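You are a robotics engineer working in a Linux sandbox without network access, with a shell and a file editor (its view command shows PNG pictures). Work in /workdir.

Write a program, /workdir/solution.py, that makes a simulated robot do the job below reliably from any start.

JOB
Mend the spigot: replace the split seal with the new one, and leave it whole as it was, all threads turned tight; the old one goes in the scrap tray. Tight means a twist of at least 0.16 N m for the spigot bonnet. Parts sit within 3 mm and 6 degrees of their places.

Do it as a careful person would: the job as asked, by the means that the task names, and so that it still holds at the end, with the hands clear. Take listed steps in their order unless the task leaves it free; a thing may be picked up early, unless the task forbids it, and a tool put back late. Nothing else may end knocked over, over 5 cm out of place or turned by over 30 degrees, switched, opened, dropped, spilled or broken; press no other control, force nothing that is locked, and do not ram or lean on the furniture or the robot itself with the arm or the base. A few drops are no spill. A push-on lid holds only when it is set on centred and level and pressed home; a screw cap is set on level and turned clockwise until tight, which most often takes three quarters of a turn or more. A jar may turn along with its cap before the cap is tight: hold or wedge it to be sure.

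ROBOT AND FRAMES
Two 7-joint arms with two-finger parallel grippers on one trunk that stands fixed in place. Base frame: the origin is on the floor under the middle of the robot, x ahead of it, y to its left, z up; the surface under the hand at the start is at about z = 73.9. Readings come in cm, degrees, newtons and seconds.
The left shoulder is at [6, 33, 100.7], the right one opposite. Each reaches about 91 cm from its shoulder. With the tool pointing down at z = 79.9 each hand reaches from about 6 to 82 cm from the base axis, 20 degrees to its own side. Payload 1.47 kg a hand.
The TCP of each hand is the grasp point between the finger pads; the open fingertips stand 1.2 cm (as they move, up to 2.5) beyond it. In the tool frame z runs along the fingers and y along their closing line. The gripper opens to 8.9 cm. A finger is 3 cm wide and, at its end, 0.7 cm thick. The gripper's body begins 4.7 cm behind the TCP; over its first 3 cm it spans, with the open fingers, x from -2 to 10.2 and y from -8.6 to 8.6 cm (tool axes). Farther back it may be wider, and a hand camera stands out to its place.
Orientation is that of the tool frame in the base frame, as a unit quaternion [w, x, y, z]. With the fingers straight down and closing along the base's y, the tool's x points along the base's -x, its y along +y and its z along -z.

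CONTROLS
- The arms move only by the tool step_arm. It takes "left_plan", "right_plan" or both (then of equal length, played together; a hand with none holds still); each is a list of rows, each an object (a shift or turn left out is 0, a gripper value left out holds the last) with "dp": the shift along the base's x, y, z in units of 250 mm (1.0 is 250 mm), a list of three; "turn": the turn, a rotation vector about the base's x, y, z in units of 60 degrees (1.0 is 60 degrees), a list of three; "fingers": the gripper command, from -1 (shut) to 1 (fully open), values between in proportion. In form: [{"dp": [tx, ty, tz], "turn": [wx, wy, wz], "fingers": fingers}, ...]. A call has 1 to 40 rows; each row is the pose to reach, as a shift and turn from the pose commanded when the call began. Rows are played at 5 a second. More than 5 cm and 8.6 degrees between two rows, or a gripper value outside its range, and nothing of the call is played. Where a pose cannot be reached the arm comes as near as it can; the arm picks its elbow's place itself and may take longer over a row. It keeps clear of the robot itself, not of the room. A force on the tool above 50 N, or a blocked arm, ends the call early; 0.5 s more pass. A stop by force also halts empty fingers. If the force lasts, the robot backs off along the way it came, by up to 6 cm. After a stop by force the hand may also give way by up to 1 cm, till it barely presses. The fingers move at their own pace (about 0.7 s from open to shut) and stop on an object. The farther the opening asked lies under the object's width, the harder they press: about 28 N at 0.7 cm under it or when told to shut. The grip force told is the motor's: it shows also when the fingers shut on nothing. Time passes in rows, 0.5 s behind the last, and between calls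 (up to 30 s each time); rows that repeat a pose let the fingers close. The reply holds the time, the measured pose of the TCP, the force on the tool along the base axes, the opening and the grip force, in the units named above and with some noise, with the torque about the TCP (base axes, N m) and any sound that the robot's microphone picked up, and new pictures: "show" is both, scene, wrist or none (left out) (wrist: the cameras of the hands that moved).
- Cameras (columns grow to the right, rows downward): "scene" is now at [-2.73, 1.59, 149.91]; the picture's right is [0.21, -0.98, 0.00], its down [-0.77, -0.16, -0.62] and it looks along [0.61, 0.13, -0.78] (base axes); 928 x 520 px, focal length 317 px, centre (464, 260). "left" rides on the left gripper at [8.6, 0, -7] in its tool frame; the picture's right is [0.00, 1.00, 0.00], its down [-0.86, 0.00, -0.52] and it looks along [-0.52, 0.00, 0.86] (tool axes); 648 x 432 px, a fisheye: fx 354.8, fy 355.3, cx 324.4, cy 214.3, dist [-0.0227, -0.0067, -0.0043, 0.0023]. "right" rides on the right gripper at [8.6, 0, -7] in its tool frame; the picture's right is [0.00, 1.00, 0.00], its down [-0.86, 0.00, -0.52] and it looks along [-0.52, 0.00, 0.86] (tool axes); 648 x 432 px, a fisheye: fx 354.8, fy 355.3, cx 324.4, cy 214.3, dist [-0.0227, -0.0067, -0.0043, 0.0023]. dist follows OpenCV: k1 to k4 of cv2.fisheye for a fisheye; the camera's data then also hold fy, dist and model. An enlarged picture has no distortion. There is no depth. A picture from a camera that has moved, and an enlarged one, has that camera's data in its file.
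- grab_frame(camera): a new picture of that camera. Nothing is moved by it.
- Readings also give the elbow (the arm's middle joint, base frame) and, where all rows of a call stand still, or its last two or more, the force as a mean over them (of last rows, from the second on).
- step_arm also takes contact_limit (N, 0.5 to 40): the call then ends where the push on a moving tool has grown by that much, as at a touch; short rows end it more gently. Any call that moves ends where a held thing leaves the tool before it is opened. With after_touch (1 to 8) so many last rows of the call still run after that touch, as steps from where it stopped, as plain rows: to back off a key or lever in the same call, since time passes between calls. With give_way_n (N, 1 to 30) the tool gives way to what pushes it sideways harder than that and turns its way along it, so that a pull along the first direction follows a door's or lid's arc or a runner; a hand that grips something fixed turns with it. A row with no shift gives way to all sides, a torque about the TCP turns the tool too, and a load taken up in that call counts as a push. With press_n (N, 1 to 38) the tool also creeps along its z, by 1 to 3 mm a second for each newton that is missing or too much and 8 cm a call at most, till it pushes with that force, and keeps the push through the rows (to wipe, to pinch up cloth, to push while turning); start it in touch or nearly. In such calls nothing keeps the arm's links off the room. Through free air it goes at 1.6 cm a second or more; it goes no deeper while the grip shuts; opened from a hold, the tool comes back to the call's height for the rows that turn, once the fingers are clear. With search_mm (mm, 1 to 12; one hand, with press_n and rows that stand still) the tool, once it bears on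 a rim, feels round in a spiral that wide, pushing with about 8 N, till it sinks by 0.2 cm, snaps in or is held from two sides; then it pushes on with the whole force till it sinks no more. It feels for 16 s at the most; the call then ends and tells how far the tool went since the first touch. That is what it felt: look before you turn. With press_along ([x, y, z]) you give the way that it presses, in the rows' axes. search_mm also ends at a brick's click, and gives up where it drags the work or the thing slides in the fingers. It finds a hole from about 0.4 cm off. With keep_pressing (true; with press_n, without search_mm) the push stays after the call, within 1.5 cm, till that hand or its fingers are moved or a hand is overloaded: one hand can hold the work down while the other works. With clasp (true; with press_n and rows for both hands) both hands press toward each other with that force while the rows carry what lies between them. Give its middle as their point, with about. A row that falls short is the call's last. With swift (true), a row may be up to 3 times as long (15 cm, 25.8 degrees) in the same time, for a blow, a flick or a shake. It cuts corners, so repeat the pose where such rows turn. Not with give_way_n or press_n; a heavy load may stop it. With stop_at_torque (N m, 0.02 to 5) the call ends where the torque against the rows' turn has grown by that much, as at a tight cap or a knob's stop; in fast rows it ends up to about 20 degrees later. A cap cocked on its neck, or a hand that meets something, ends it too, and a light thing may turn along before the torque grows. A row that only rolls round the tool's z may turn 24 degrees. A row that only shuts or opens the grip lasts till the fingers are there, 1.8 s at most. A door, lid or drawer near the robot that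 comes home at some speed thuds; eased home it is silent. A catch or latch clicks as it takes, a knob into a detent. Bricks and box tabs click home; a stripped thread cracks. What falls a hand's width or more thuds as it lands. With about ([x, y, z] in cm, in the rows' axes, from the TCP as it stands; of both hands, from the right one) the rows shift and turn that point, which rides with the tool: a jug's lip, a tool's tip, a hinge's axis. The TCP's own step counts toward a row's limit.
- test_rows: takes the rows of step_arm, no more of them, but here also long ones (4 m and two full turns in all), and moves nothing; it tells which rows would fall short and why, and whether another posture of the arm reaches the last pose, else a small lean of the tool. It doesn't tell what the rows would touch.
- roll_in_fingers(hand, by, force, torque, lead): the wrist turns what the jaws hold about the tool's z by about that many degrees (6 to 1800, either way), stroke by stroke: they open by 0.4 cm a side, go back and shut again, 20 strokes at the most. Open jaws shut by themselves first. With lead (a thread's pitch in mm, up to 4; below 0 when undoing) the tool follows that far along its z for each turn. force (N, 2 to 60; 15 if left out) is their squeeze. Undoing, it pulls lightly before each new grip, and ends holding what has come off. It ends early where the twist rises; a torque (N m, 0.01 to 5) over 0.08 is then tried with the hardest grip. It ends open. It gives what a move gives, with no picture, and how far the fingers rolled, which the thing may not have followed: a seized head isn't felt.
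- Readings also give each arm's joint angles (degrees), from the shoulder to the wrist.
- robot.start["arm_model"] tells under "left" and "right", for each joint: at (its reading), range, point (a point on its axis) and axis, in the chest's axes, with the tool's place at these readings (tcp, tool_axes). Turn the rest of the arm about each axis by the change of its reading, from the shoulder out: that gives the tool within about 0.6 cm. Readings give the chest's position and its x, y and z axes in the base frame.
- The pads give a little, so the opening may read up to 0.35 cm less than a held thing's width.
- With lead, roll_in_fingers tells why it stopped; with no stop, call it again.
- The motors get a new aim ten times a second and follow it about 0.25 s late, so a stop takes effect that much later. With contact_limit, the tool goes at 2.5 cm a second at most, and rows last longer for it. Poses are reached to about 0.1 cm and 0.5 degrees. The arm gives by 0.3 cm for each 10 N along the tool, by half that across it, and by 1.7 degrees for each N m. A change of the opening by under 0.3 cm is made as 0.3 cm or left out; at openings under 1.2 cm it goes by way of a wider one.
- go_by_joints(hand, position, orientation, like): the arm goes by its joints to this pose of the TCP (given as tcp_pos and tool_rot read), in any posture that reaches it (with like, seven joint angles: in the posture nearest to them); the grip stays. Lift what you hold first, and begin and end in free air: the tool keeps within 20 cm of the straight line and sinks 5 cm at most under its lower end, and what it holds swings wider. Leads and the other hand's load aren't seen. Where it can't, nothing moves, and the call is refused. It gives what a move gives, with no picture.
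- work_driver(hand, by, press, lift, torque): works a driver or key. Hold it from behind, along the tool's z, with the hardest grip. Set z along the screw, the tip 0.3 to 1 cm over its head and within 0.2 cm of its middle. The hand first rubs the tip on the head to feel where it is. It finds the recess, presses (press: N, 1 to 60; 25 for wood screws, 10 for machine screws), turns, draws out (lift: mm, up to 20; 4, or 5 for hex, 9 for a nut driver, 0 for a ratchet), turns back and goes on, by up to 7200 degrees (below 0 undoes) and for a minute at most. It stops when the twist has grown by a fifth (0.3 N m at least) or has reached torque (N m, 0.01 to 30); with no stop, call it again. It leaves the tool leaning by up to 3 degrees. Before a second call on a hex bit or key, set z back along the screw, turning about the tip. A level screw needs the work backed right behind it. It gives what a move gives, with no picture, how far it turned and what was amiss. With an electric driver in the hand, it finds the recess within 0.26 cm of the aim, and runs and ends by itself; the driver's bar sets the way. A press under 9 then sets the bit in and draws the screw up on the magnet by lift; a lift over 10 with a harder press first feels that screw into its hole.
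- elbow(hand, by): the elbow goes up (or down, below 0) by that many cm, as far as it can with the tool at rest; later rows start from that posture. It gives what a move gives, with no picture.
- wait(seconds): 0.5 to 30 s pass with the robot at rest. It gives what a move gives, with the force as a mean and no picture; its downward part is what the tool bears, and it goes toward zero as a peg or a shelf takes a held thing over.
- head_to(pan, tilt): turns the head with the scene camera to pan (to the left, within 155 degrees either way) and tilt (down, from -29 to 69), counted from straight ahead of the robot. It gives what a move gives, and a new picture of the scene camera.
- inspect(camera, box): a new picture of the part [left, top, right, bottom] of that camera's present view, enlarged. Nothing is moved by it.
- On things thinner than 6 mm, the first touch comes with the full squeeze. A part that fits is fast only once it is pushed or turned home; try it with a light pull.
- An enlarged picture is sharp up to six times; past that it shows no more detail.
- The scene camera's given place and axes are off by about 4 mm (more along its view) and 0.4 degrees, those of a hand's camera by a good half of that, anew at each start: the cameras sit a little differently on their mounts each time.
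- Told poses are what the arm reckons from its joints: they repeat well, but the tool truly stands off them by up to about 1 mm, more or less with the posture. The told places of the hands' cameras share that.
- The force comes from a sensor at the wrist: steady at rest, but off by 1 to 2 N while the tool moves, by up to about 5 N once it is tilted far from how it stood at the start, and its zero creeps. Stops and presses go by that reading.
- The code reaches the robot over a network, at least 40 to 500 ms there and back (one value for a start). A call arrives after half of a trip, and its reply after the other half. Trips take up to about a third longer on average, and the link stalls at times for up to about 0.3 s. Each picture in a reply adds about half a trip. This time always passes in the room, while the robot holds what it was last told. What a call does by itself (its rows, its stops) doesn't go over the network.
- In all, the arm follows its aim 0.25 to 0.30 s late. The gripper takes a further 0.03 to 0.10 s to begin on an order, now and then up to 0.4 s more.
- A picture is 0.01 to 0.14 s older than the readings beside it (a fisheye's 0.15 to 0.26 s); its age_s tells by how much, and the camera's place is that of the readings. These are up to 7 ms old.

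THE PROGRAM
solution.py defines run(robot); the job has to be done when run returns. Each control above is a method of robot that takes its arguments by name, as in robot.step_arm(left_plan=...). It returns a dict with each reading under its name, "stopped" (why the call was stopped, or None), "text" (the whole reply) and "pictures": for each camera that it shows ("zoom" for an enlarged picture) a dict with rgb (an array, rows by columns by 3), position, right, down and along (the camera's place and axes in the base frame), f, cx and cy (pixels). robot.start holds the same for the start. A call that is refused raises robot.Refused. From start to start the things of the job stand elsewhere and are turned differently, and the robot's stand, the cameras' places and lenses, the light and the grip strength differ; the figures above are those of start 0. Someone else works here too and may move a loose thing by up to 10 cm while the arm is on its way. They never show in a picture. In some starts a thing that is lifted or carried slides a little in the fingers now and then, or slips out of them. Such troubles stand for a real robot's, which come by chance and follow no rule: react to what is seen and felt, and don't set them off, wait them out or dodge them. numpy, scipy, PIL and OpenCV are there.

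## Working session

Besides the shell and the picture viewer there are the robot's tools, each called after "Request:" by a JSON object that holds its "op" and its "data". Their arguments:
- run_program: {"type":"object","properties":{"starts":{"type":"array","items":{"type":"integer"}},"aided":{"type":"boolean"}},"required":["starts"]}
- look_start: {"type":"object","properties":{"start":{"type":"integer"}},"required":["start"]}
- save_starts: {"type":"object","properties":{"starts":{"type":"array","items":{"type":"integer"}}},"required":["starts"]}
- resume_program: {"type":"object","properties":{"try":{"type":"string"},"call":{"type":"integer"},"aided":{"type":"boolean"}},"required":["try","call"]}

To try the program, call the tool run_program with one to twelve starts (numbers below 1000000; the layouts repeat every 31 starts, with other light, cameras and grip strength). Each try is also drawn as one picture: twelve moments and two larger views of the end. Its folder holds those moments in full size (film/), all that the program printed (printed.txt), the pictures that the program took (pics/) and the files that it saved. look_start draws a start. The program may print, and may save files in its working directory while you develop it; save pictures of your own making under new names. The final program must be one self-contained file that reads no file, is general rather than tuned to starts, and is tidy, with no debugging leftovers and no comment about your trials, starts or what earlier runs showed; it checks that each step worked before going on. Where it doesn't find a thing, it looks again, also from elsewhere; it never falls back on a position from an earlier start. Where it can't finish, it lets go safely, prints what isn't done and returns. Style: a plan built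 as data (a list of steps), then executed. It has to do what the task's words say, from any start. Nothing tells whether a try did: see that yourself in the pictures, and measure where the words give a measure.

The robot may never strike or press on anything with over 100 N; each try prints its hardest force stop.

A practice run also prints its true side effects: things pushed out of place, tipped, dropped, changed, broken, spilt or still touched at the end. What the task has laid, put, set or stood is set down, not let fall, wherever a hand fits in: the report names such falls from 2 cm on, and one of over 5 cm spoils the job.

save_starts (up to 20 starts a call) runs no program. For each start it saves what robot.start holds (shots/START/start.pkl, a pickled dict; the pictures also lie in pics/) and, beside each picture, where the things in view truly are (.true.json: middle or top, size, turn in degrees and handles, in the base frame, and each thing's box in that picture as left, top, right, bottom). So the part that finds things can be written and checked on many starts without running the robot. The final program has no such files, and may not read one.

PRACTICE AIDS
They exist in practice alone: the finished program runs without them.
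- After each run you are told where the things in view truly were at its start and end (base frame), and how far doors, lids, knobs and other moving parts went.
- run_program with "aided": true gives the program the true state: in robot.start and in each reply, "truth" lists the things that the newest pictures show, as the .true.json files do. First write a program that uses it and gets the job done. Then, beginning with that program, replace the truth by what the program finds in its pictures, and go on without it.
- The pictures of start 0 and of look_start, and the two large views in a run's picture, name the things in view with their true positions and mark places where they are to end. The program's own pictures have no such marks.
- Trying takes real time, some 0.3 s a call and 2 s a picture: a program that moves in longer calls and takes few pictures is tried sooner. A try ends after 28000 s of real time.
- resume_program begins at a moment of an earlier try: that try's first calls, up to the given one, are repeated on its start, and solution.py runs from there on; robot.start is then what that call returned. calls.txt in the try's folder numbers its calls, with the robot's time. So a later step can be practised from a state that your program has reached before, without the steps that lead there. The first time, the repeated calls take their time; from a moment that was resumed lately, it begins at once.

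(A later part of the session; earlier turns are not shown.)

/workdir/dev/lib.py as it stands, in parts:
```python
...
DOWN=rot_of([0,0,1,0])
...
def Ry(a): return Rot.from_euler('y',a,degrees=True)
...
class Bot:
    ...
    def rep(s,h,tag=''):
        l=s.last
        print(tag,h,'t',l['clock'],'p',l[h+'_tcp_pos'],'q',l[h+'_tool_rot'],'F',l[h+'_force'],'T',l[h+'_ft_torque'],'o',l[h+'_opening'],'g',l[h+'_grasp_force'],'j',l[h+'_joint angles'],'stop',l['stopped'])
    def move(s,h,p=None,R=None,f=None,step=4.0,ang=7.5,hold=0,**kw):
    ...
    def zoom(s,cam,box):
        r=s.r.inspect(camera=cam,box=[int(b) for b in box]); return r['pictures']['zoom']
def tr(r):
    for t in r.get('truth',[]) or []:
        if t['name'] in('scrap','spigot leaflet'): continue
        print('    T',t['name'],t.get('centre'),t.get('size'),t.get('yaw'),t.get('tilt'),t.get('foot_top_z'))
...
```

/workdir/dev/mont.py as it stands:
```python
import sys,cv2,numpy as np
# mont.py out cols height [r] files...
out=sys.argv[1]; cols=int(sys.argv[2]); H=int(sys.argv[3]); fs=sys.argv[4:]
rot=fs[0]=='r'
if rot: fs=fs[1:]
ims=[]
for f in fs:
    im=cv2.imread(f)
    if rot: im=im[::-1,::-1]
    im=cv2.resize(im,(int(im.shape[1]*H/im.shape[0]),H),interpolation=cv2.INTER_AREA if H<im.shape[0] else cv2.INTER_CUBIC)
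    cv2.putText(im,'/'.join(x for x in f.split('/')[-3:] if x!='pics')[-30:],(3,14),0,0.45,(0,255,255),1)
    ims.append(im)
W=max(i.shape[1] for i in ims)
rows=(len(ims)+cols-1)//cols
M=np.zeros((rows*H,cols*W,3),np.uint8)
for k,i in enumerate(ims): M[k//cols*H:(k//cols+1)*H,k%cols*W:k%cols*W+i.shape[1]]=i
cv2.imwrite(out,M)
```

View /tmp/a.png

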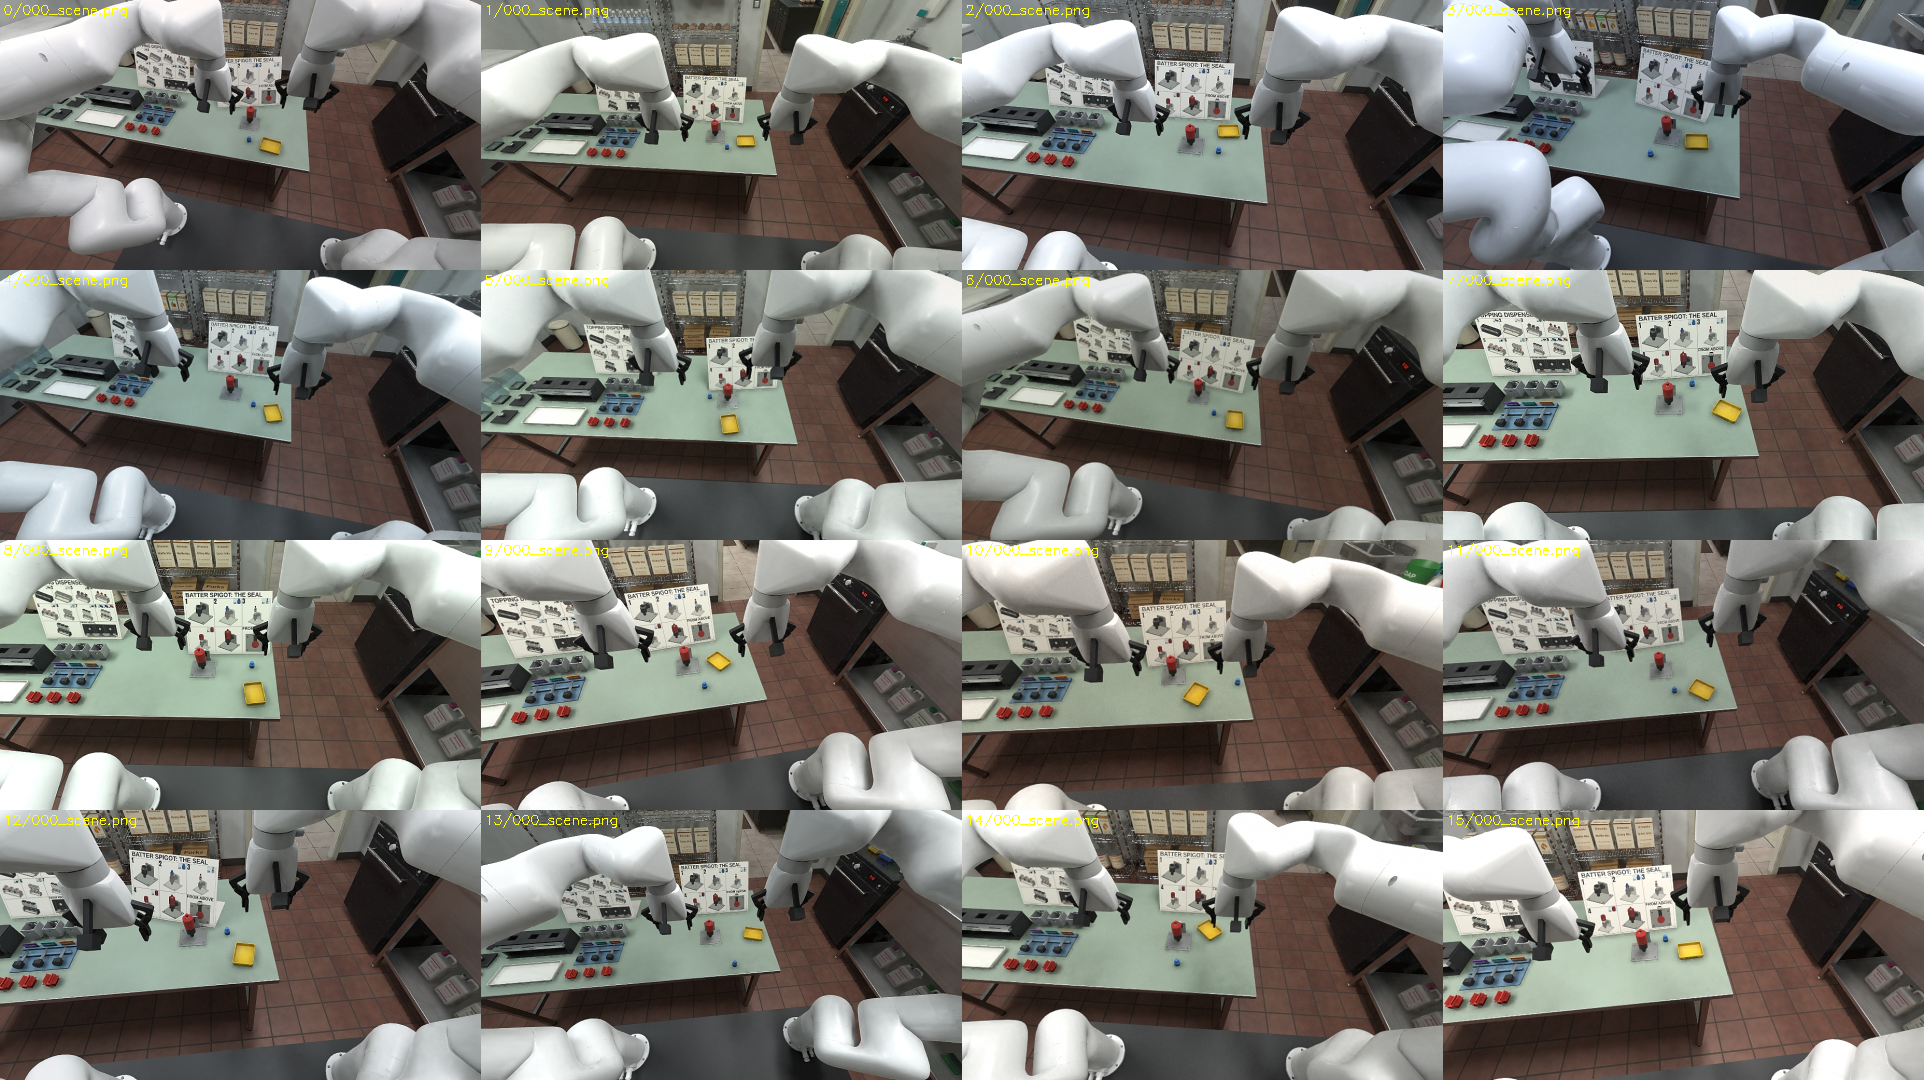

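View /tmp/b.png

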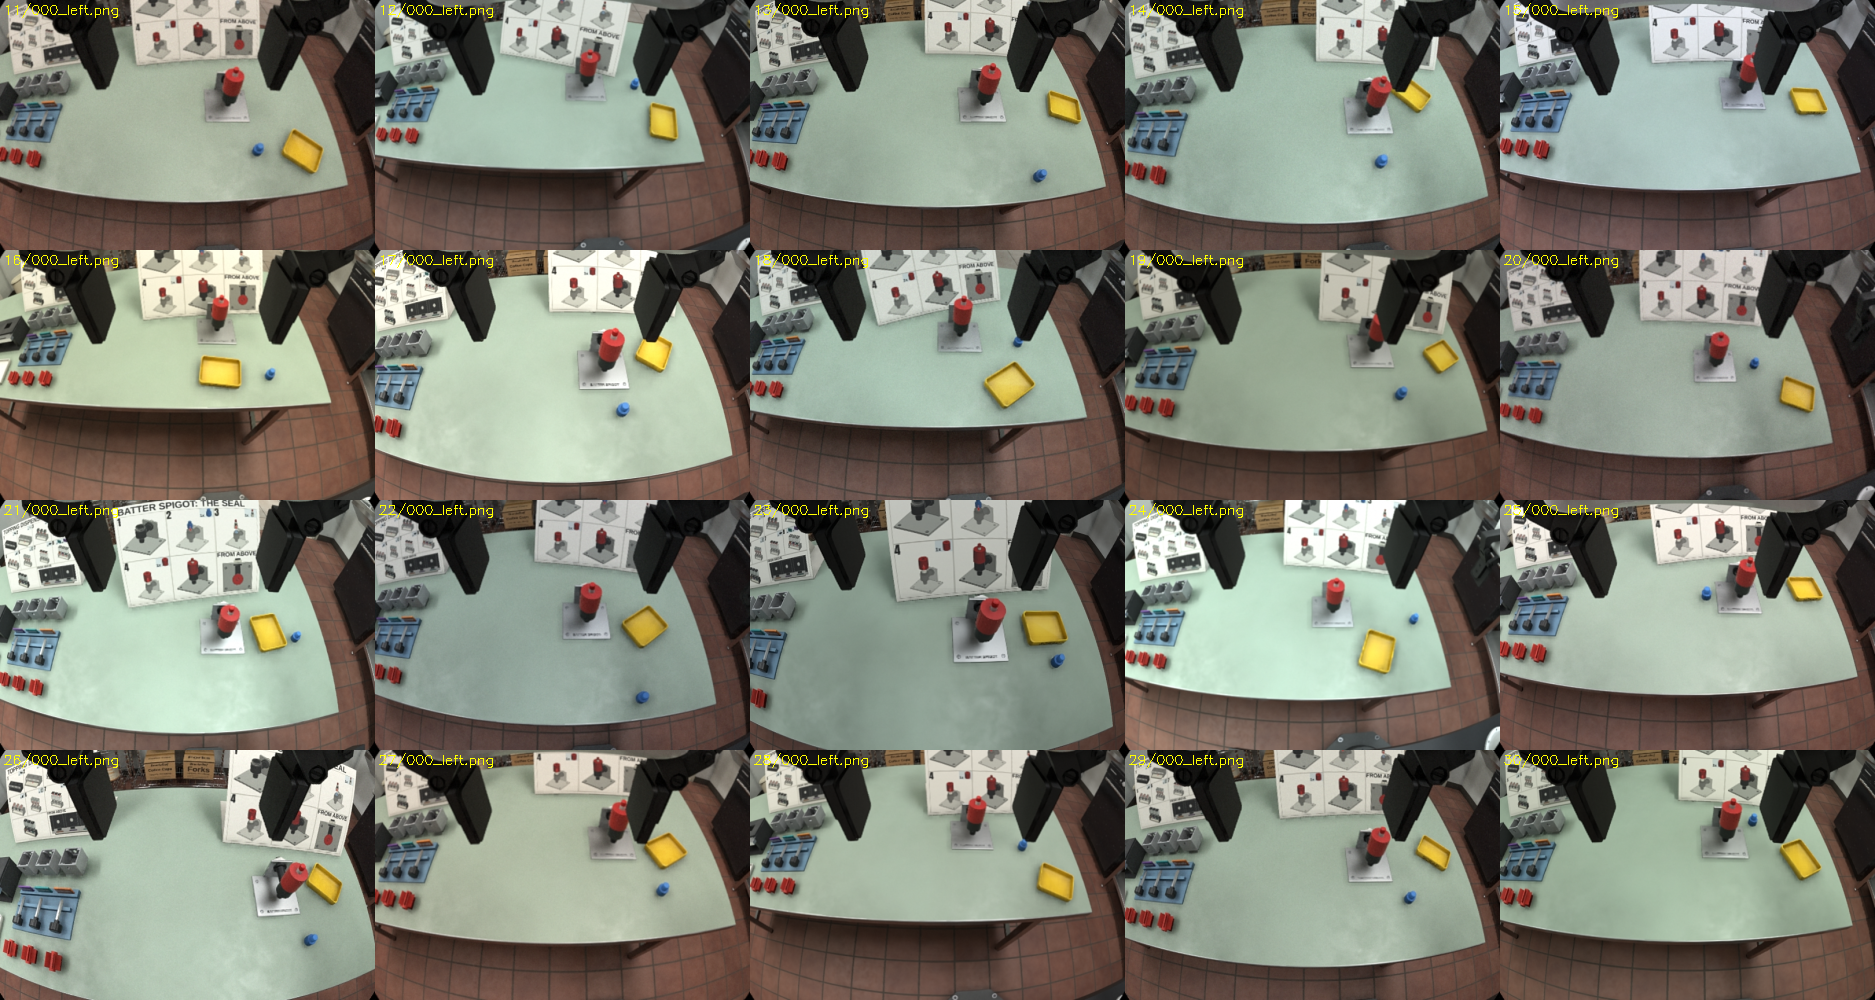

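```bash
cd /workdir; cat > dev/e5.py <<'E'
def run(robot):
    b=Bot(robot)
    b.move('left',[60,28,93],DOWN); b.rep('left')
    b.move('left',[60,28,80],DOWN); b.rep('left')
    b.move('left',[60,28,78],DOWN,step=0.2,contact_limit=3,show='wrist'); b.rep('left'); tr(b.last)
    b.move('left',f=0,hold=3); b.rep('left')
    b.move('left',[60,28,92],DOWN,show='wrist'); b.rep('left'); tr(b.last)
    b.move('left',[55,28,83],Ry(-40)*DOWN,f=1,hold=1,show='wrist'); b.rep('left')
    b.zoom('left',[224,60,424,290])
    b.move('left',[55,22,92],Ry(-40)*DOWN)
    b.move('left',[60,10,90],Ry(-40)*DOWN,hold=1,show='wrist'); b.rep('left')
    b.zoom('left',[224,100,424,330])
    b.move('left',[65,10,90],DOWN,f=0,hold=1,show='wrist'); b.rep('left')
    b.zoom('left',[254,180,394,340])
    b.move('left',[65,10,85.7],DOWN,hold=1,step=1,show='wrist'); b.rep('left')
    b.move('left',f=-1,hold=4,show='wrist'); b.rep('left')
    for k in range(6):
        b.move('left',[65,10,85.7+0.25*(k+1)],DOWN,hold=2,step=0.25); b.rep('left')
    b.move('left',[65,10,91],DOWN,hold=1,step=0.5,show='wrist'); b.rep('left'); tr(b.last)
    b.zoom('left',[224,100,424,400])
E
cat dev/lib.py dev/e5.py > solution.py
```

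```text
(no output)
```

Request:
{"op": "resume_program", "data": {"try": "006_start0", "call": 28, "aided": true}}

```text
start 0: the program ran to its end; ended at 181 s after 22 calls; force stops 0; side effects: bt cup old is still touched; picture: runs/007_start0/film.png
truly, at the start (base frame, cm): new seal middle [52.5, 8.3, 75.9], turned -60.0 degrees; spigot stem middle [65.0, 10.0, 85.9], turned -90.0 degrees; spigot bonnet middle [65.0, 10.0, 84.4], turned -90.0 degrees; scrap top [50.7, -4.1, 74.4], turned 83.0 degrees; scrap tray middle [50.7, -4.1, 75.1], turned 83.0 degrees
truly, at the end (base frame, cm): new seal middle [52.5, 8.3, 75.9], turned -60.0 degrees; spigot stem middle [60.1, 28.0, 77.1], turned -90.0 degrees; spigot bonnet middle [53.1, 22.0, 76.5], turned 92.0 degrees; split seal middle [65.0, 10.0, 87.8], turned -90.0 degrees; scrap top [50.7, -4.1, 74.4], turned 83.0 degrees; scrap tray middle [50.7, -4.1, 75.1], turned 83.0 degrees; spigot leaflet middle [90.3, 15.7, 87.3], turned -75.0 degrees
, 4.1] -90.0 0 [74.0, 78.1]
 left t 157.3 p [54.93, 28.02, 82.98] q [0.341, 0.002, 0.94, 0.002] F [0.6, 0.7, 0.3] T [-0.09, 0.09, -0.06] o 8.87 g 0.0 j [96.0, 58.5, -81.2, 141.6, 118.8, 35.9, 110.0] stop None
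 left t 161.2 p [59.99, 9.95, 89.94] q [0.34, 0.001, 0.94, 0.002] F [0.6, 0.9, 0.2] T [-0.11, 0.08, -0.07] o 8.87 g 0.1 j [103.3, 61.7, -82.2, 122.2, 84.9, 31.3, 155.8] stop None
 left t 163.9 p [64.97, 9.99, 90.03] q [0.0, -0.001, 1.0, 0.0] F [0.3, 0.9, 0.3] T [-0.13, 0.05, 0.0] o 4.45 g 0.0 j [62.5, 59.1, -72.5, 75.1, 55.5, 83.3, 174.5] stop None
 left t 166.5 p [64.99, 9.95, 85.68] q [0.0, -0.001, 1.0, 0.0] F [0.0, 0.7, 0.3] T [-0.11, 0.01, 0.0] o 4.45 g 0.0 j [63.3, 62.6, -71.3, 78.0, 58.8, 79.4, 172.9] stop None
 left t 168.9 p [64.99, 9.96, 85.7] q [0.0, -0.001, 1.0, 0.0] F [0.0, 0.8, 0.3] T [-0.09, 0.0, 0.0] o 1.52 g 27.6 j [63.3, 62.6, -71.3, 78.0, 58.8, 79.4, 172.9] stop None
 left t 170.5 p [64.99, 9.96, 85.7] q [0.0, -0.001, 1.0, 0.0] F [0.6, 0.7, -4.6] T [-0.11, -0.03, -0.01] o 1.52 g 27.6 j [63.3, 62.6, -71.3, 78.0, 58.7, 79.4, 172.9] stop None
 left t 171.9 p [64.98, 9.95, 86.06] q [0.0, -0.001, 1.0, 0.0] F [-0.6, 0.9, -4.7] T [-0.15, 0.02, 0.0] o 1.52 g 27.9 j [63.2, 62.3, -71.4, 77.8, 58.5, 79.8, 173.1] stop None
 left t 173.4 p [64.99, 9.97, 86.31] q [0.0, -0.001, 1.0, 0.0] F [-0.3, 1.1, -4.9] T [-0.11, 0.01, 0.01] o 1.52 g 27.8 j [63.2, 62.1, -71.5, 77.7, 58.3, 80.0, 173.1] stop None
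 left t 174.8 p [64.97, 9.96, 86.53] q [0.0, -0.001, 1.0, 0.0] F [-0.3, 0.8, -5.0] T [-0.12, 0.03, -0.01] o 1.52 g 27.4 j [63.2, 61.9, -71.6, 77.5, 58.1, 80.2, 173.2] stop None
 left t 176.2 p [65.0, 9.99, 86.76] q [0.0, -0.001, 1.0, 0.0] F [-0.3, 1.0, -4.8] T [-0.13, 0.01, -0.01] o 1.52 g 27.8 j [63.2, 61.7, -71.7, 77.4, 58.0, 80.4, 173.3] stop None
 left t 177.7 p [65.01, 9.98, 87.36] q [0.001, -0.001, 1.0, 0.0] F [-0.7, 0.6, -1.9] T [-0.11, 0.01, 0.0] o 1.52 g 27.3 j [63.1, 61.3, -71.9, 77.0, 57.6, 80.9, 173.5] stop None
 left t 180.3 p [64.99, 9.98, 91.01] q [0.001, -0.001, 1.0, 0.0] F [0.1, 0.8, 0.0] T [-0.12, 0.01, 0.0] o 1.52 g 27.8 j [62.3, 58.7, -73.0, 74.1, 55.2, 84.3, 174.8] stop None
    T new seal [52.5, 8.3, 75.9] [2.6, 2.6, 3.8] -60.0 0 [74.0, 77.8]
    T spigot stem [60.1, 28.0, 77.1] [2.4, 2.4, 6.2] -90.0 0 [74.0, 80.2]
    T spigot bonnet [53.1, 22.0, 76.5] [4.4, 4.4, 5.0] 92.0 0 [74.0, 78.9]
    T split seal [65.0, 10.0, 87.8] [2.6, 2.6, 3.8] -90.0 0 [85.9, 89.7]
    T scrap tray [50.7, -4.1, 75.1] [11.0, 8.5, 2.2] 83.0 0 [74.0, 76.2]
```

```bash
cd /workdir; grep -v "scrap tray\|new seal\|dispenser\|portion\|card" runs/007_start0/printed.txt | cut -c1-170| head -24; P=runs/007_start0/pics; python3 dev/mont.py /tmp/a.png 3 400 r $(ls $P/*left.png $P/*zoom.png | grep -v 000_ | tail -12)
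```

```text
 left t 146.9 p [59.99, 27.94, 93.06] q [0.0, 0.0, 1.0, 0.001] F [0.4, 0.4, 0.5] T [-0.09, 0.04, 0.0] o 1.81 g 28.1 j [67.2, 54.4, -87.8, 99.3, 54.9, 82.9, 150.9] stop No
 left t 148.5 p [60.07, 28.07, 80.03] q [0.001, -0.003, 1.0, -0.001] F [0.3, 0.6, 0.3] T [-0.08, 0.03, 0.0] o 1.81 g 27.7 j [64.4, 62.2, -75.8, 105.9, 65.7, 70.3, 146.6] 
STOP left t 151.1 p [60.02, 28.03, 78.67] q [0.0, -0.002, 1.0, 0.0] F [0.4, 0.7, 0.6] T [-0.1, 0.04, 0.0] o 1.81 g 27.9 j [63.9, 62.9, -74.2, 106.0, 66.7, 69.0, 146.3] st
 left t 151.1 p [60.02, 28.03, 78.67] q [0.0, -0.002, 1.0, 0.0] F [0.4, 0.7, 0.6] T [-0.1, 0.04, 0.0] o 1.81 g 27.9 j [63.9, 62.9, -74.2, 106.0, 66.7, 69.0, 146.3] stop s
    T spigot stem [60.0, 28.1, 77.1] [2.4, 2.4, 6.2] -90.0 1 [74.0, 80.2]
    T spigot bonnet [53.1, 22.0, 76.5] [4.4, 4.4, 5.0] 92.0 0 [74.0, 78.9]
    T split seal [65.0, 10.0, 82.5] [2.6, 2.6, 3.8] -90.0 0 [80.6, 84.4]
    T wheel chute [73.5, 62.5, 77.3] [5.6, 5.6, 6.6] -90.0 0 [74.0, 80.6]
    T drying rest [60.0, 71.5, 74.9] [23.0, 13.2, 1.8] -90.0 0 [74.0, 75.8]
 left t 153.3 p [60.02, 28.01, 78.67] q [0.0, -0.002, 1.0, -0.001] F [0.2, 0.6, 0.4] T [-0.11, 0.02, 0.0] o 4.48 g 0.1 j [63.9, 62.9, -74.2, 106.0, 66.7, 69.1, 146.3] sto
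 left t 154.9 p [59.97, 27.98, 92.08] q [0.001, -0.002, 1.0, 0.0] F [0.4, 0.6, 0.3] T [-0.1, 0.07, 0.0] o 4.48 g 0.0 j [67.3, 53.9, -86.4, 100.5, 54.8, 80.9, 151.1] stop 
    T spigot stem [60.1, 28.0, 77.1] [2.4, 2.4, 6.2] -90.0 0 [74.0, 80.2]
    T spigot bonnet [53.1, 22.0, 76.5] [4.4, 4.4, 5.0] 92.0 0 [74.0, 78.9]
    T split seal [65.0, 10.0, 82.5] [2.6, 2.6, 3.8] -90.0 0 [80.6, 84.4]
    T wheel chute [73.5, 62.5, 77.3] [5.6, 5.6, 6.6] -90.0 0 [74.0, 80.6]
 left t 157.3 p [54.93, 28.02, 82.98] q [0.341, 0.002, 0.94, 0.002] F [0.6, 0.7, 0.3] T [-0.09, 0.09, -0.06] o 8.87 g 0.0 j [96.0, 58.5, -81.2, 141.6, 118.8, 35.9, 110.0]
 left t 161.2 p [59.99, 9.95, 89.94] q [0.34, 0.001, 0.94, 0.002] F [0.6, 0.9, 0.2] T [-0.11, 0.08, -0.07] o 8.87 g 0.1 j [103.3, 61.7, -82.2, 122.2, 84.9, 31.3, 155.8] s
 left t 163.9 p [64.97, 9.99, 90.03] q [0.0, -0.001, 1.0, 0.0] F [0.3, 0.9, 0.3] T [-0.13, 0.05, 0.0] o 4.45 g 0.0 j [62.5, 59.1, -72.5, 75.1, 55.5, 83.3, 174.5] stop Non
 left t 166.5 p [64.99, 9.95, 85.68] q [0.0, -0.001, 1.0, 0.0] F [0.0, 0.7, 0.3] T [-0.11, 0.01, 0.0] o 4.45 g 0.0 j [63.3, 62.6, -71.3, 78.0, 58.8, 79.4, 172.9] stop Non
 left t 168.9 p [64.99, 9.96, 85.7] q [0.0, -0.001, 1.0, 0.0] F [0.0, 0.8, 0.3] T [-0.09, 0.0, 0.0] o 1.52 g 27.6 j [63.3, 62.6, -71.3, 78.0, 58.8, 79.4, 172.9] stop None
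 left t 170.5 p [64.99, 9.96, 85.7] q [0.0, -0.001, 1.0, 0.0] F [0.6, 0.7, -4.6] T [-0.11, -0.03, -0.01] o 1.52 g 27.6 j [63.3, 62.6, -71.3, 78.0, 58.7, 79.4, 172.9] stop
 left t 171.9 p [64.98, 9.95, 86.06] q [0.0, -0.001, 1.0, 0.0] F [-0.6, 0.9, -4.7] T [-0.15, 0.02, 0.0] o 1.52 g 27.9 j [63.2, 62.3, -71.4, 77.8, 58.5, 79.8, 173.1] stop 
 left t 173.4 p [64.99, 9.97, 86.31] q [0.0, -0.001, 1.0, 0.0] F [-0.3, 1.1, -4.9] T [-0.11, 0.01, 0.01] o 1.52 g 27.8 j [63.2, 62.1, -71.5, 77.7, 58.3, 80.0, 173.1] stop
 left t 174.8 p [64.97, 9.96, 86.53] q [0.0, -0.001, 1.0, 0.0] F [-0.3, 0.8, -5.0] T [-0.12, 0.03, -0.01] o 1.52 g 27.4 j [63.2, 61.9, -71.6, 77.5, 58.1, 80.2, 173.2] sto
```

View /tmp/a.png

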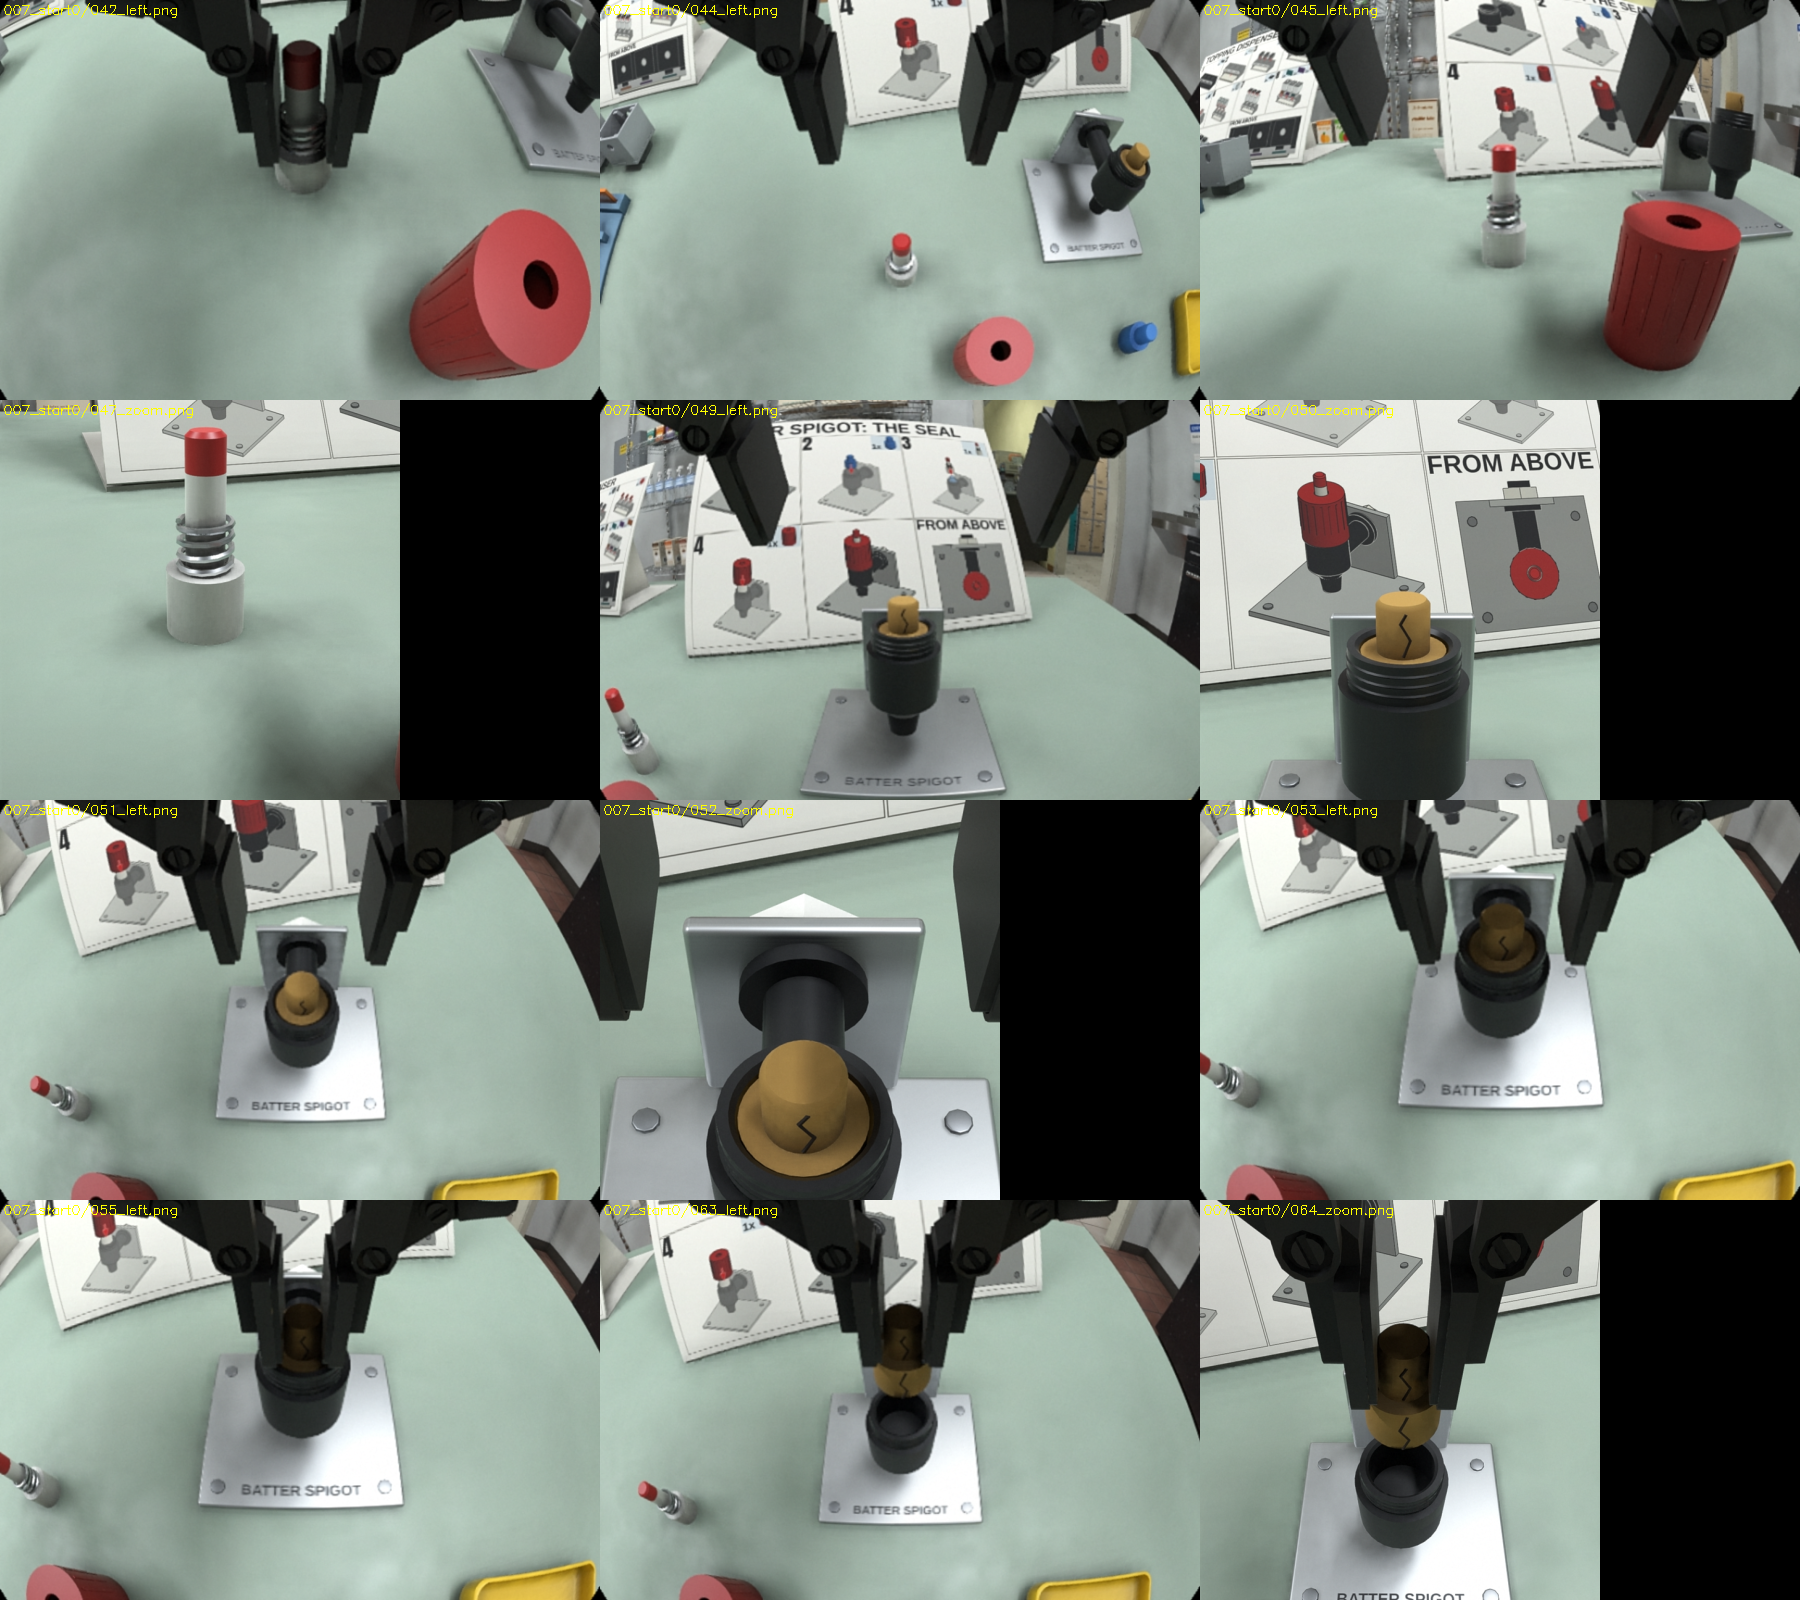

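```bash
cd /workdir; sed -i "s/if t\['name'\] in('scrap','spigot leaflet'): continue/if not any(k in t['name'] for k in ('seal','stem','bonnet')): continue/; s/'stop',l\['stopped'\])/'stop',(l['stopped'] or '')[:60])/" dev/lib.py; cat > dev/e6.py <<'E'
def run(robot):
    b=Bot(robot)
    b.move('left',[50.7,-4.1,91],DOWN); b.rep('left')
    b.move('left',[50.7,-4.1,81],DOWN); b.rep('left')
    b.move('left',[50.7,-4.1,78.5],DOWN,step=0.2,contact_limit=3,show='wrist'); tr(b.last)
    b.move('left',f=-0.2,hold=3)
    b.move('left',[50.7,-4.1,88],DOWN,show='wrist'); tr(b.last)
    b.move('left',[52.5,8.3,86],DOWN,f=0.2,show='wrist'); tr(b.last)
    s=[t for t in b.last['truth'] if t['name']=='new seal'][0]['centre']
    b.move('left',[s[0],s[1],82],DOWN,show='wrist'); tr(b.last)
    s=[t for t in b.last['truth'] if t['name']=='new seal'][0]['centre']
    b.move('left',[s[0],s[1],82],DOWN,show='wrist'); tr(b.last)
    b.move('left',[s[0],s[1],79.1],DOWN,hold=1,show='wrist'); tr(b.last)
    b.move('left',f=-1,hold=4,show='wrist'); b.rep('left')
    b.move('left',[s[0],s[1],91],DOWN); 
    b.move('left',[65,10,91],DOWN,hold=1,show='wrist'); tr(b.last)
    b.move('left',[65,10,88.6],DOWN,hold=1,show='wrist'); tr(b.last)
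    for k in range(12):
        b.move('left',[65,10,88.6-0.26*(k+1)],DOWN,hold=2,step=0.3); print(b.last['left_tcp_pos'],b.last['left_force'])
    r=robot.grab_frame(camera='left'); tr(r)
    b.move('left',f=-0.2,hold=3)
    b.move('left',[65,10,90],DOWN,hold=1,show='wrist'); tr(b.last)
E
cat dev/lib.py dev/e6.py > solution.py
```

```text
(no output)
```

Request:
{"op": "resume_program", "data": {"try": "007_start0", "call": 50, "aided": true}}

```text
start 0: the program ran to its end; ended at 229 s after 28 calls; force stops 0; side effects: none; picture: runs/008_start0/film.png
truly, at the start (base frame, cm): new seal middle [52.5, 8.3, 75.9], turned -60.0 degrees; spigot stem middle [65.0, 10.0, 85.9], turned -90.0 degrees; spigot bonnet middle [65.0, 10.0, 84.4], turned -90.0 degrees; scrap top [50.7, -4.1, 74.4], turned 83.0 degrees; scrap tray middle [50.7, -4.1, 75.1], turned 83.0 degrees
truly, at the end (base frame, cm): new seal middle [52.5, 8.3, 75.9], turned -60.0 degrees; spigot stem middle [60.1, 28.1, 77.1], turned -101.0 degrees; spigot bonnet middle [53.1, 22.0, 76.5], turned 92.0 degrees; split seal middle [57.3, 16.5, 75.3], turned -24.0 degrees; scrap top [51.6, -2.1, 74.4], turned 91.0 degrees; scrap tray middle [51.6, -2.1, 75.1], turned 91.0 degrees; spigot leaflet middle [90.3, 15.7, 87.3], turned -75.0 degrees
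80.2]
    T spigot bonnet [53.1, 22.0, 76.5] [4.4, 4.4, 5.0] 92.0 0 [74.0, 78.9]
    T split seal [57.2, 15.2, 75.9] [2.6, 2.6, 3.8] -35.0 51 [73.4, 78.4]
    T new seal [52.5, 8.3, 75.9] [2.6, 2.6, 3.8] -60.0 0 [74.0, 77.8]
    T spigot stem [60.1, 28.1, 77.1] [2.4, 2.4, 6.2] -101.0 0 [74.0, 80.2]
    T spigot bonnet [53.1, 22.0, 76.5] [4.4, 4.4, 5.0] 92.0 0 [74.0, 78.9]
    T split seal [57.2, 16.5, 75.2] [2.6, 2.6, 3.8] -24.0 90 [73.4, 77.1]
 left t 202.6 p [55.84, 11.26, 74.72] q [0.0, 0.008, 1.0, 0.003] F [-1.8, -0.7, 18.6] T [0.05, 0.2, -0.01] o 5.17 g 12.3 j [84.9, 93.7, -90.7, 104.6, 93.2, 91.5, 159.4] stop 
STOP left t 204.0 p [55.54, 11.36, 81.24] q [-0.002, 0.007, 1.0, 0.001] F [-0.1, 0.5, 0.0] T [-0.07, -0.03, -0.01] o 0.0 g 18.3 j [84.7, 89.4, -97.0, 104.6, 87.5, 96.8, 159.1] stop stopped in row 3 (left hand): the held thing left the tool; 
    T new seal [52.5, 8.3, 75.9] [2.6, 2.6, 3.8] -60.0 0 [74.0, 77.8]
    T spigot stem [60.1, 28.1, 77.1] [2.4, 2.4, 6.2] -101.0 0 [74.0, 80.2]
    T spigot bonnet [53.1, 22.0, 76.5] [4.4, 4.4, 5.0] 92.0 0 [74.0, 78.9]
    T split seal [57.3, 16.5, 75.3] [2.6, 2.6, 3.8] -24.0 90 [73.5, 77.0]
    T new seal [52.5, 8.3, 75.9] [2.6, 2.6, 3.8] -60.0 0 [74.0, 77.8]
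    T spigot stem [60.1, 28.1, 77.1] [2.4, 2.4, 6.2] -101.0 0 [74.0, 80.2]
    T spigot bonnet [53.1, 22.0, 76.5] [4.4, 4.4, 5.0] 92.0 0 [74.0, 78.9]
    T split seal [57.3, 16.5, 75.3] [2.6, 2.6, 3.8] -24.0 90 [73.5, 77.0]
[64.97, 10.04, 88.37] [-0.1, 0.7, 0.0]
[65.0, 10.04, 88.06] [0.0, 0.5, 0.1]
[65.01, 10.05, 87.88] [0.2, 0.9, 0.1]
[65.02, 10.06, 87.53] [0.2, 0.7, -0.1]
[65.01, 10.05, 87.34] [0.2, 0.8, 0.1]
[65.02, 10.04, 87.02] [0.1, 0.8, 0.0]
[65.01, 10.03, 86.79] [0.3, 0.7, 0.0]
[65.03, 10.04, 86.55] [0.1, 0.6, -0.1]
[65.01, 10.06, 86.25] [0.3, 0.7, 0.0]
[65.04, 10.01, 86.0] [0.2, 0.8, -0.1]
[65.03, 10.03, 85.71] [0.1, 0.6, 0.0]
[65.03, 10.04, 85.46] [0.1, 0.8, 0.1]
    T new seal [52.5, 8.3, 75.9] [2.6, 2.6, 3.8] -60.0 0 [74.0, 77.8]
    T spigot stem [60.1, 28.1, 77.1] [2.4, 2.4, 6.2] -101.0 0 [74.0, 80.2]
    T spigot bonnet [53.1, 22.0, 76.5] [4.4, 4.4, 5.0] 92.0 0 [74.0, 78.9]
    T split seal [57.3, 16.5, 75.3] [2.6, 2.6, 3.8] -24.0 90 [73.5, 77.0]
    T new seal [52.5, 8.3, 75.9] [2.6, 2.6, 3.8] -60.0 0 [74.0, 77.8]
    T spigot stem [60.1, 28.1, 77.1] [2.4, 2.4, 6.2] -101.0 0 [74.0, 80.2]
    T spigot bonnet [53.1, 22.0, 76.5] [4.4, 4.4, 5.0] 92.0 0 [74.0, 78.9]
    T split seal [57.3, 16.5, 75.3] [2.6, 2.6, 3.8] -24.0 90 [73.5, 77.0]
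```

```bash
cd /workdir; R=$(ls -d runs/* | tail -1); echo $R; grep -v "stem\|bonnet" $R/printed.txt | cut -c1-170| head -44; P=$R/pics; python3 dev/mont.py /tmp/a.png 4 300 r $(ls $P/*left.png | tail -11)
```

```text
runs/008_start0
 left t 183.7 p [54.7, -0.07, 90.94] q [-0.002, 0.002, 1.0, 0.002] F [0.1, 0.6, 0.0] T [-0.09, 0.0, 0.0] o 1.52 g 28.1 j [81.7, 90.2, -112.8, 86.3, 91.6, 112.9, 175.4] st
 left t 185.1 p [54.77, -0.05, 81.15] q [0.0, 0.003, 1.0, 0.001] F [0.5, 0.3, 4.5] T [-0.07, 0.02, 0.0] o 1.52 g 27.7 j [85.6, 97.6, -104.5, 92.2, 97.2, 104.7, 175.0] sto
STOP left t 186.3 p [54.79, -0.05, 81.15] q [-0.001, 0.003, 1.0, 0.002] F [0.6, 0.6, 1.0] T [-0.12, 0.0, 0.0] o 1.52 g 27.7 j [85.5, 97.4, -104.4, 91.9, 96.9, 104.6, 175.
    T new seal [52.5, 8.3, 75.9] [2.6, 2.6, 3.8] -60.0 0 [74.0, 77.8]
    T split seal [54.8, 0.0, 78.1] [2.6, 2.6, 3.8] -90.0 0 [76.2, 80.0]
    T new seal [52.5, 8.3, 75.9] [2.6, 2.6, 3.8] -60.0 0 [74.0, 77.8]
    T split seal [54.8, 0.0, 78.1] [2.6, 2.6, 3.8] -90.0 0 [76.2, 80.0]
    T new seal [52.5, 8.3, 75.9] [2.6, 2.6, 3.8] -60.0 0 [74.0, 77.8]
    T split seal [56.7, 15.3, 76.0] [2.6, 2.6, 3.8] -70.0 46 [73.4, 78.6]
    T new seal [52.5, 8.3, 75.9] [2.6, 2.6, 3.8] -60.0 0 [74.0, 77.8]
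    T split seal [57.3, 15.4, 75.8] [2.6, 2.6, 3.8] -37.0 58 [73.4, 78.3]
    T new seal [52.5, 8.3, 75.9] [2.6, 2.6, 3.8] -60.0 0 [74.0, 77.8]
    T split seal [57.2, 15.2, 75.9] [2.6, 2.6, 3.8] -35.0 51 [73.4, 78.4]
    T new seal [52.5, 8.3, 75.9] [2.6, 2.6, 3.8] -60.0 0 [74.0, 77.8]
    T split seal [57.2, 16.5, 75.2] [2.6, 2.6, 3.8] -24.0 90 [73.4, 77.1]
 left t 202.6 p [55.84, 11.26, 74.72] q [0.0, 0.008, 1.0, 0.003] F [-1.8, -0.7, 18.6] T [0.05, 0.2, -0.01] o 5.17 g 12.3 j [84.9, 93.7, -90.7, 104.6, 93.2, 91.5, 159.4] s
STOP left t 204.0 p [55.54, 11.36, 81.24] q [-0.002, 0.007, 1.0, 0.001] F [-0.1, 0.5, 0.0] T [-0.07, -0.03, -0.01] o 0.0 g 18.3 j [84.7, 89.4, -97.0, 104.6, 87.5, 96.8, 1
    T new seal [52.5, 8.3, 75.9] [2.6, 2.6, 3.8] -60.0 0 [74.0, 77.8]
    T split seal [57.3, 16.5, 75.3] [2.6, 2.6, 3.8] -24.0 90 [73.5, 77.0]
    T new seal [52.5, 8.3, 75.9] [2.6, 2.6, 3.8] -60.0 0 [74.0, 77.8]
    T split seal [57.3, 16.5, 75.3] [2.6, 2.6, 3.8] -24.0 90 [73.5, 77.0]
[64.97, 10.04, 88.37] [-0.1, 0.7, 0.0]
[65.0, 10.04, 88.06] [0.0, 0.5, 0.1]
[65.01, 10.05, 87.88] [0.2, 0.9, 0.1]
[65.02, 10.06, 87.53] [0.2, 0.7, -0.1]
[65.01, 10.05, 87.34] [0.2, 0.8, 0.1]
[65.02, 10.04, 87.02] [0.1, 0.8, 0.0]
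[65.01, 10.03, 86.79] [0.3, 0.7, 0.0]
[65.03, 10.04, 86.55] [0.1, 0.6, -0.1]
[65.01, 10.06, 86.25] [0.3, 0.7, 0.0]
[65.04, 10.01, 86.0] [0.2, 0.8, -0.1]
[65.03, 10.03, 85.71] [0.1, 0.6, 0.0]
[65.03, 10.04, 85.46] [0.1, 0.8, 0.1]
    T new seal [52.5, 8.3, 75.9] [2.6, 2.6, 3.8] -60.0 0 [74.0, 77.8]
    T split seal [57.3, 16.5, 75.3] [2.6, 2.6, 3.8] -24.0 90 [73.5, 77.0]
    T new seal [52.5, 8.3, 75.9] [2.6, 2.6, 3.8] -60.0 0 [74.0, 77.8]
    T split seal [57.3, 16.5, 75.3] [2.6, 2.6, 3.8] -24.0 90 [73.5, 77.0]
```

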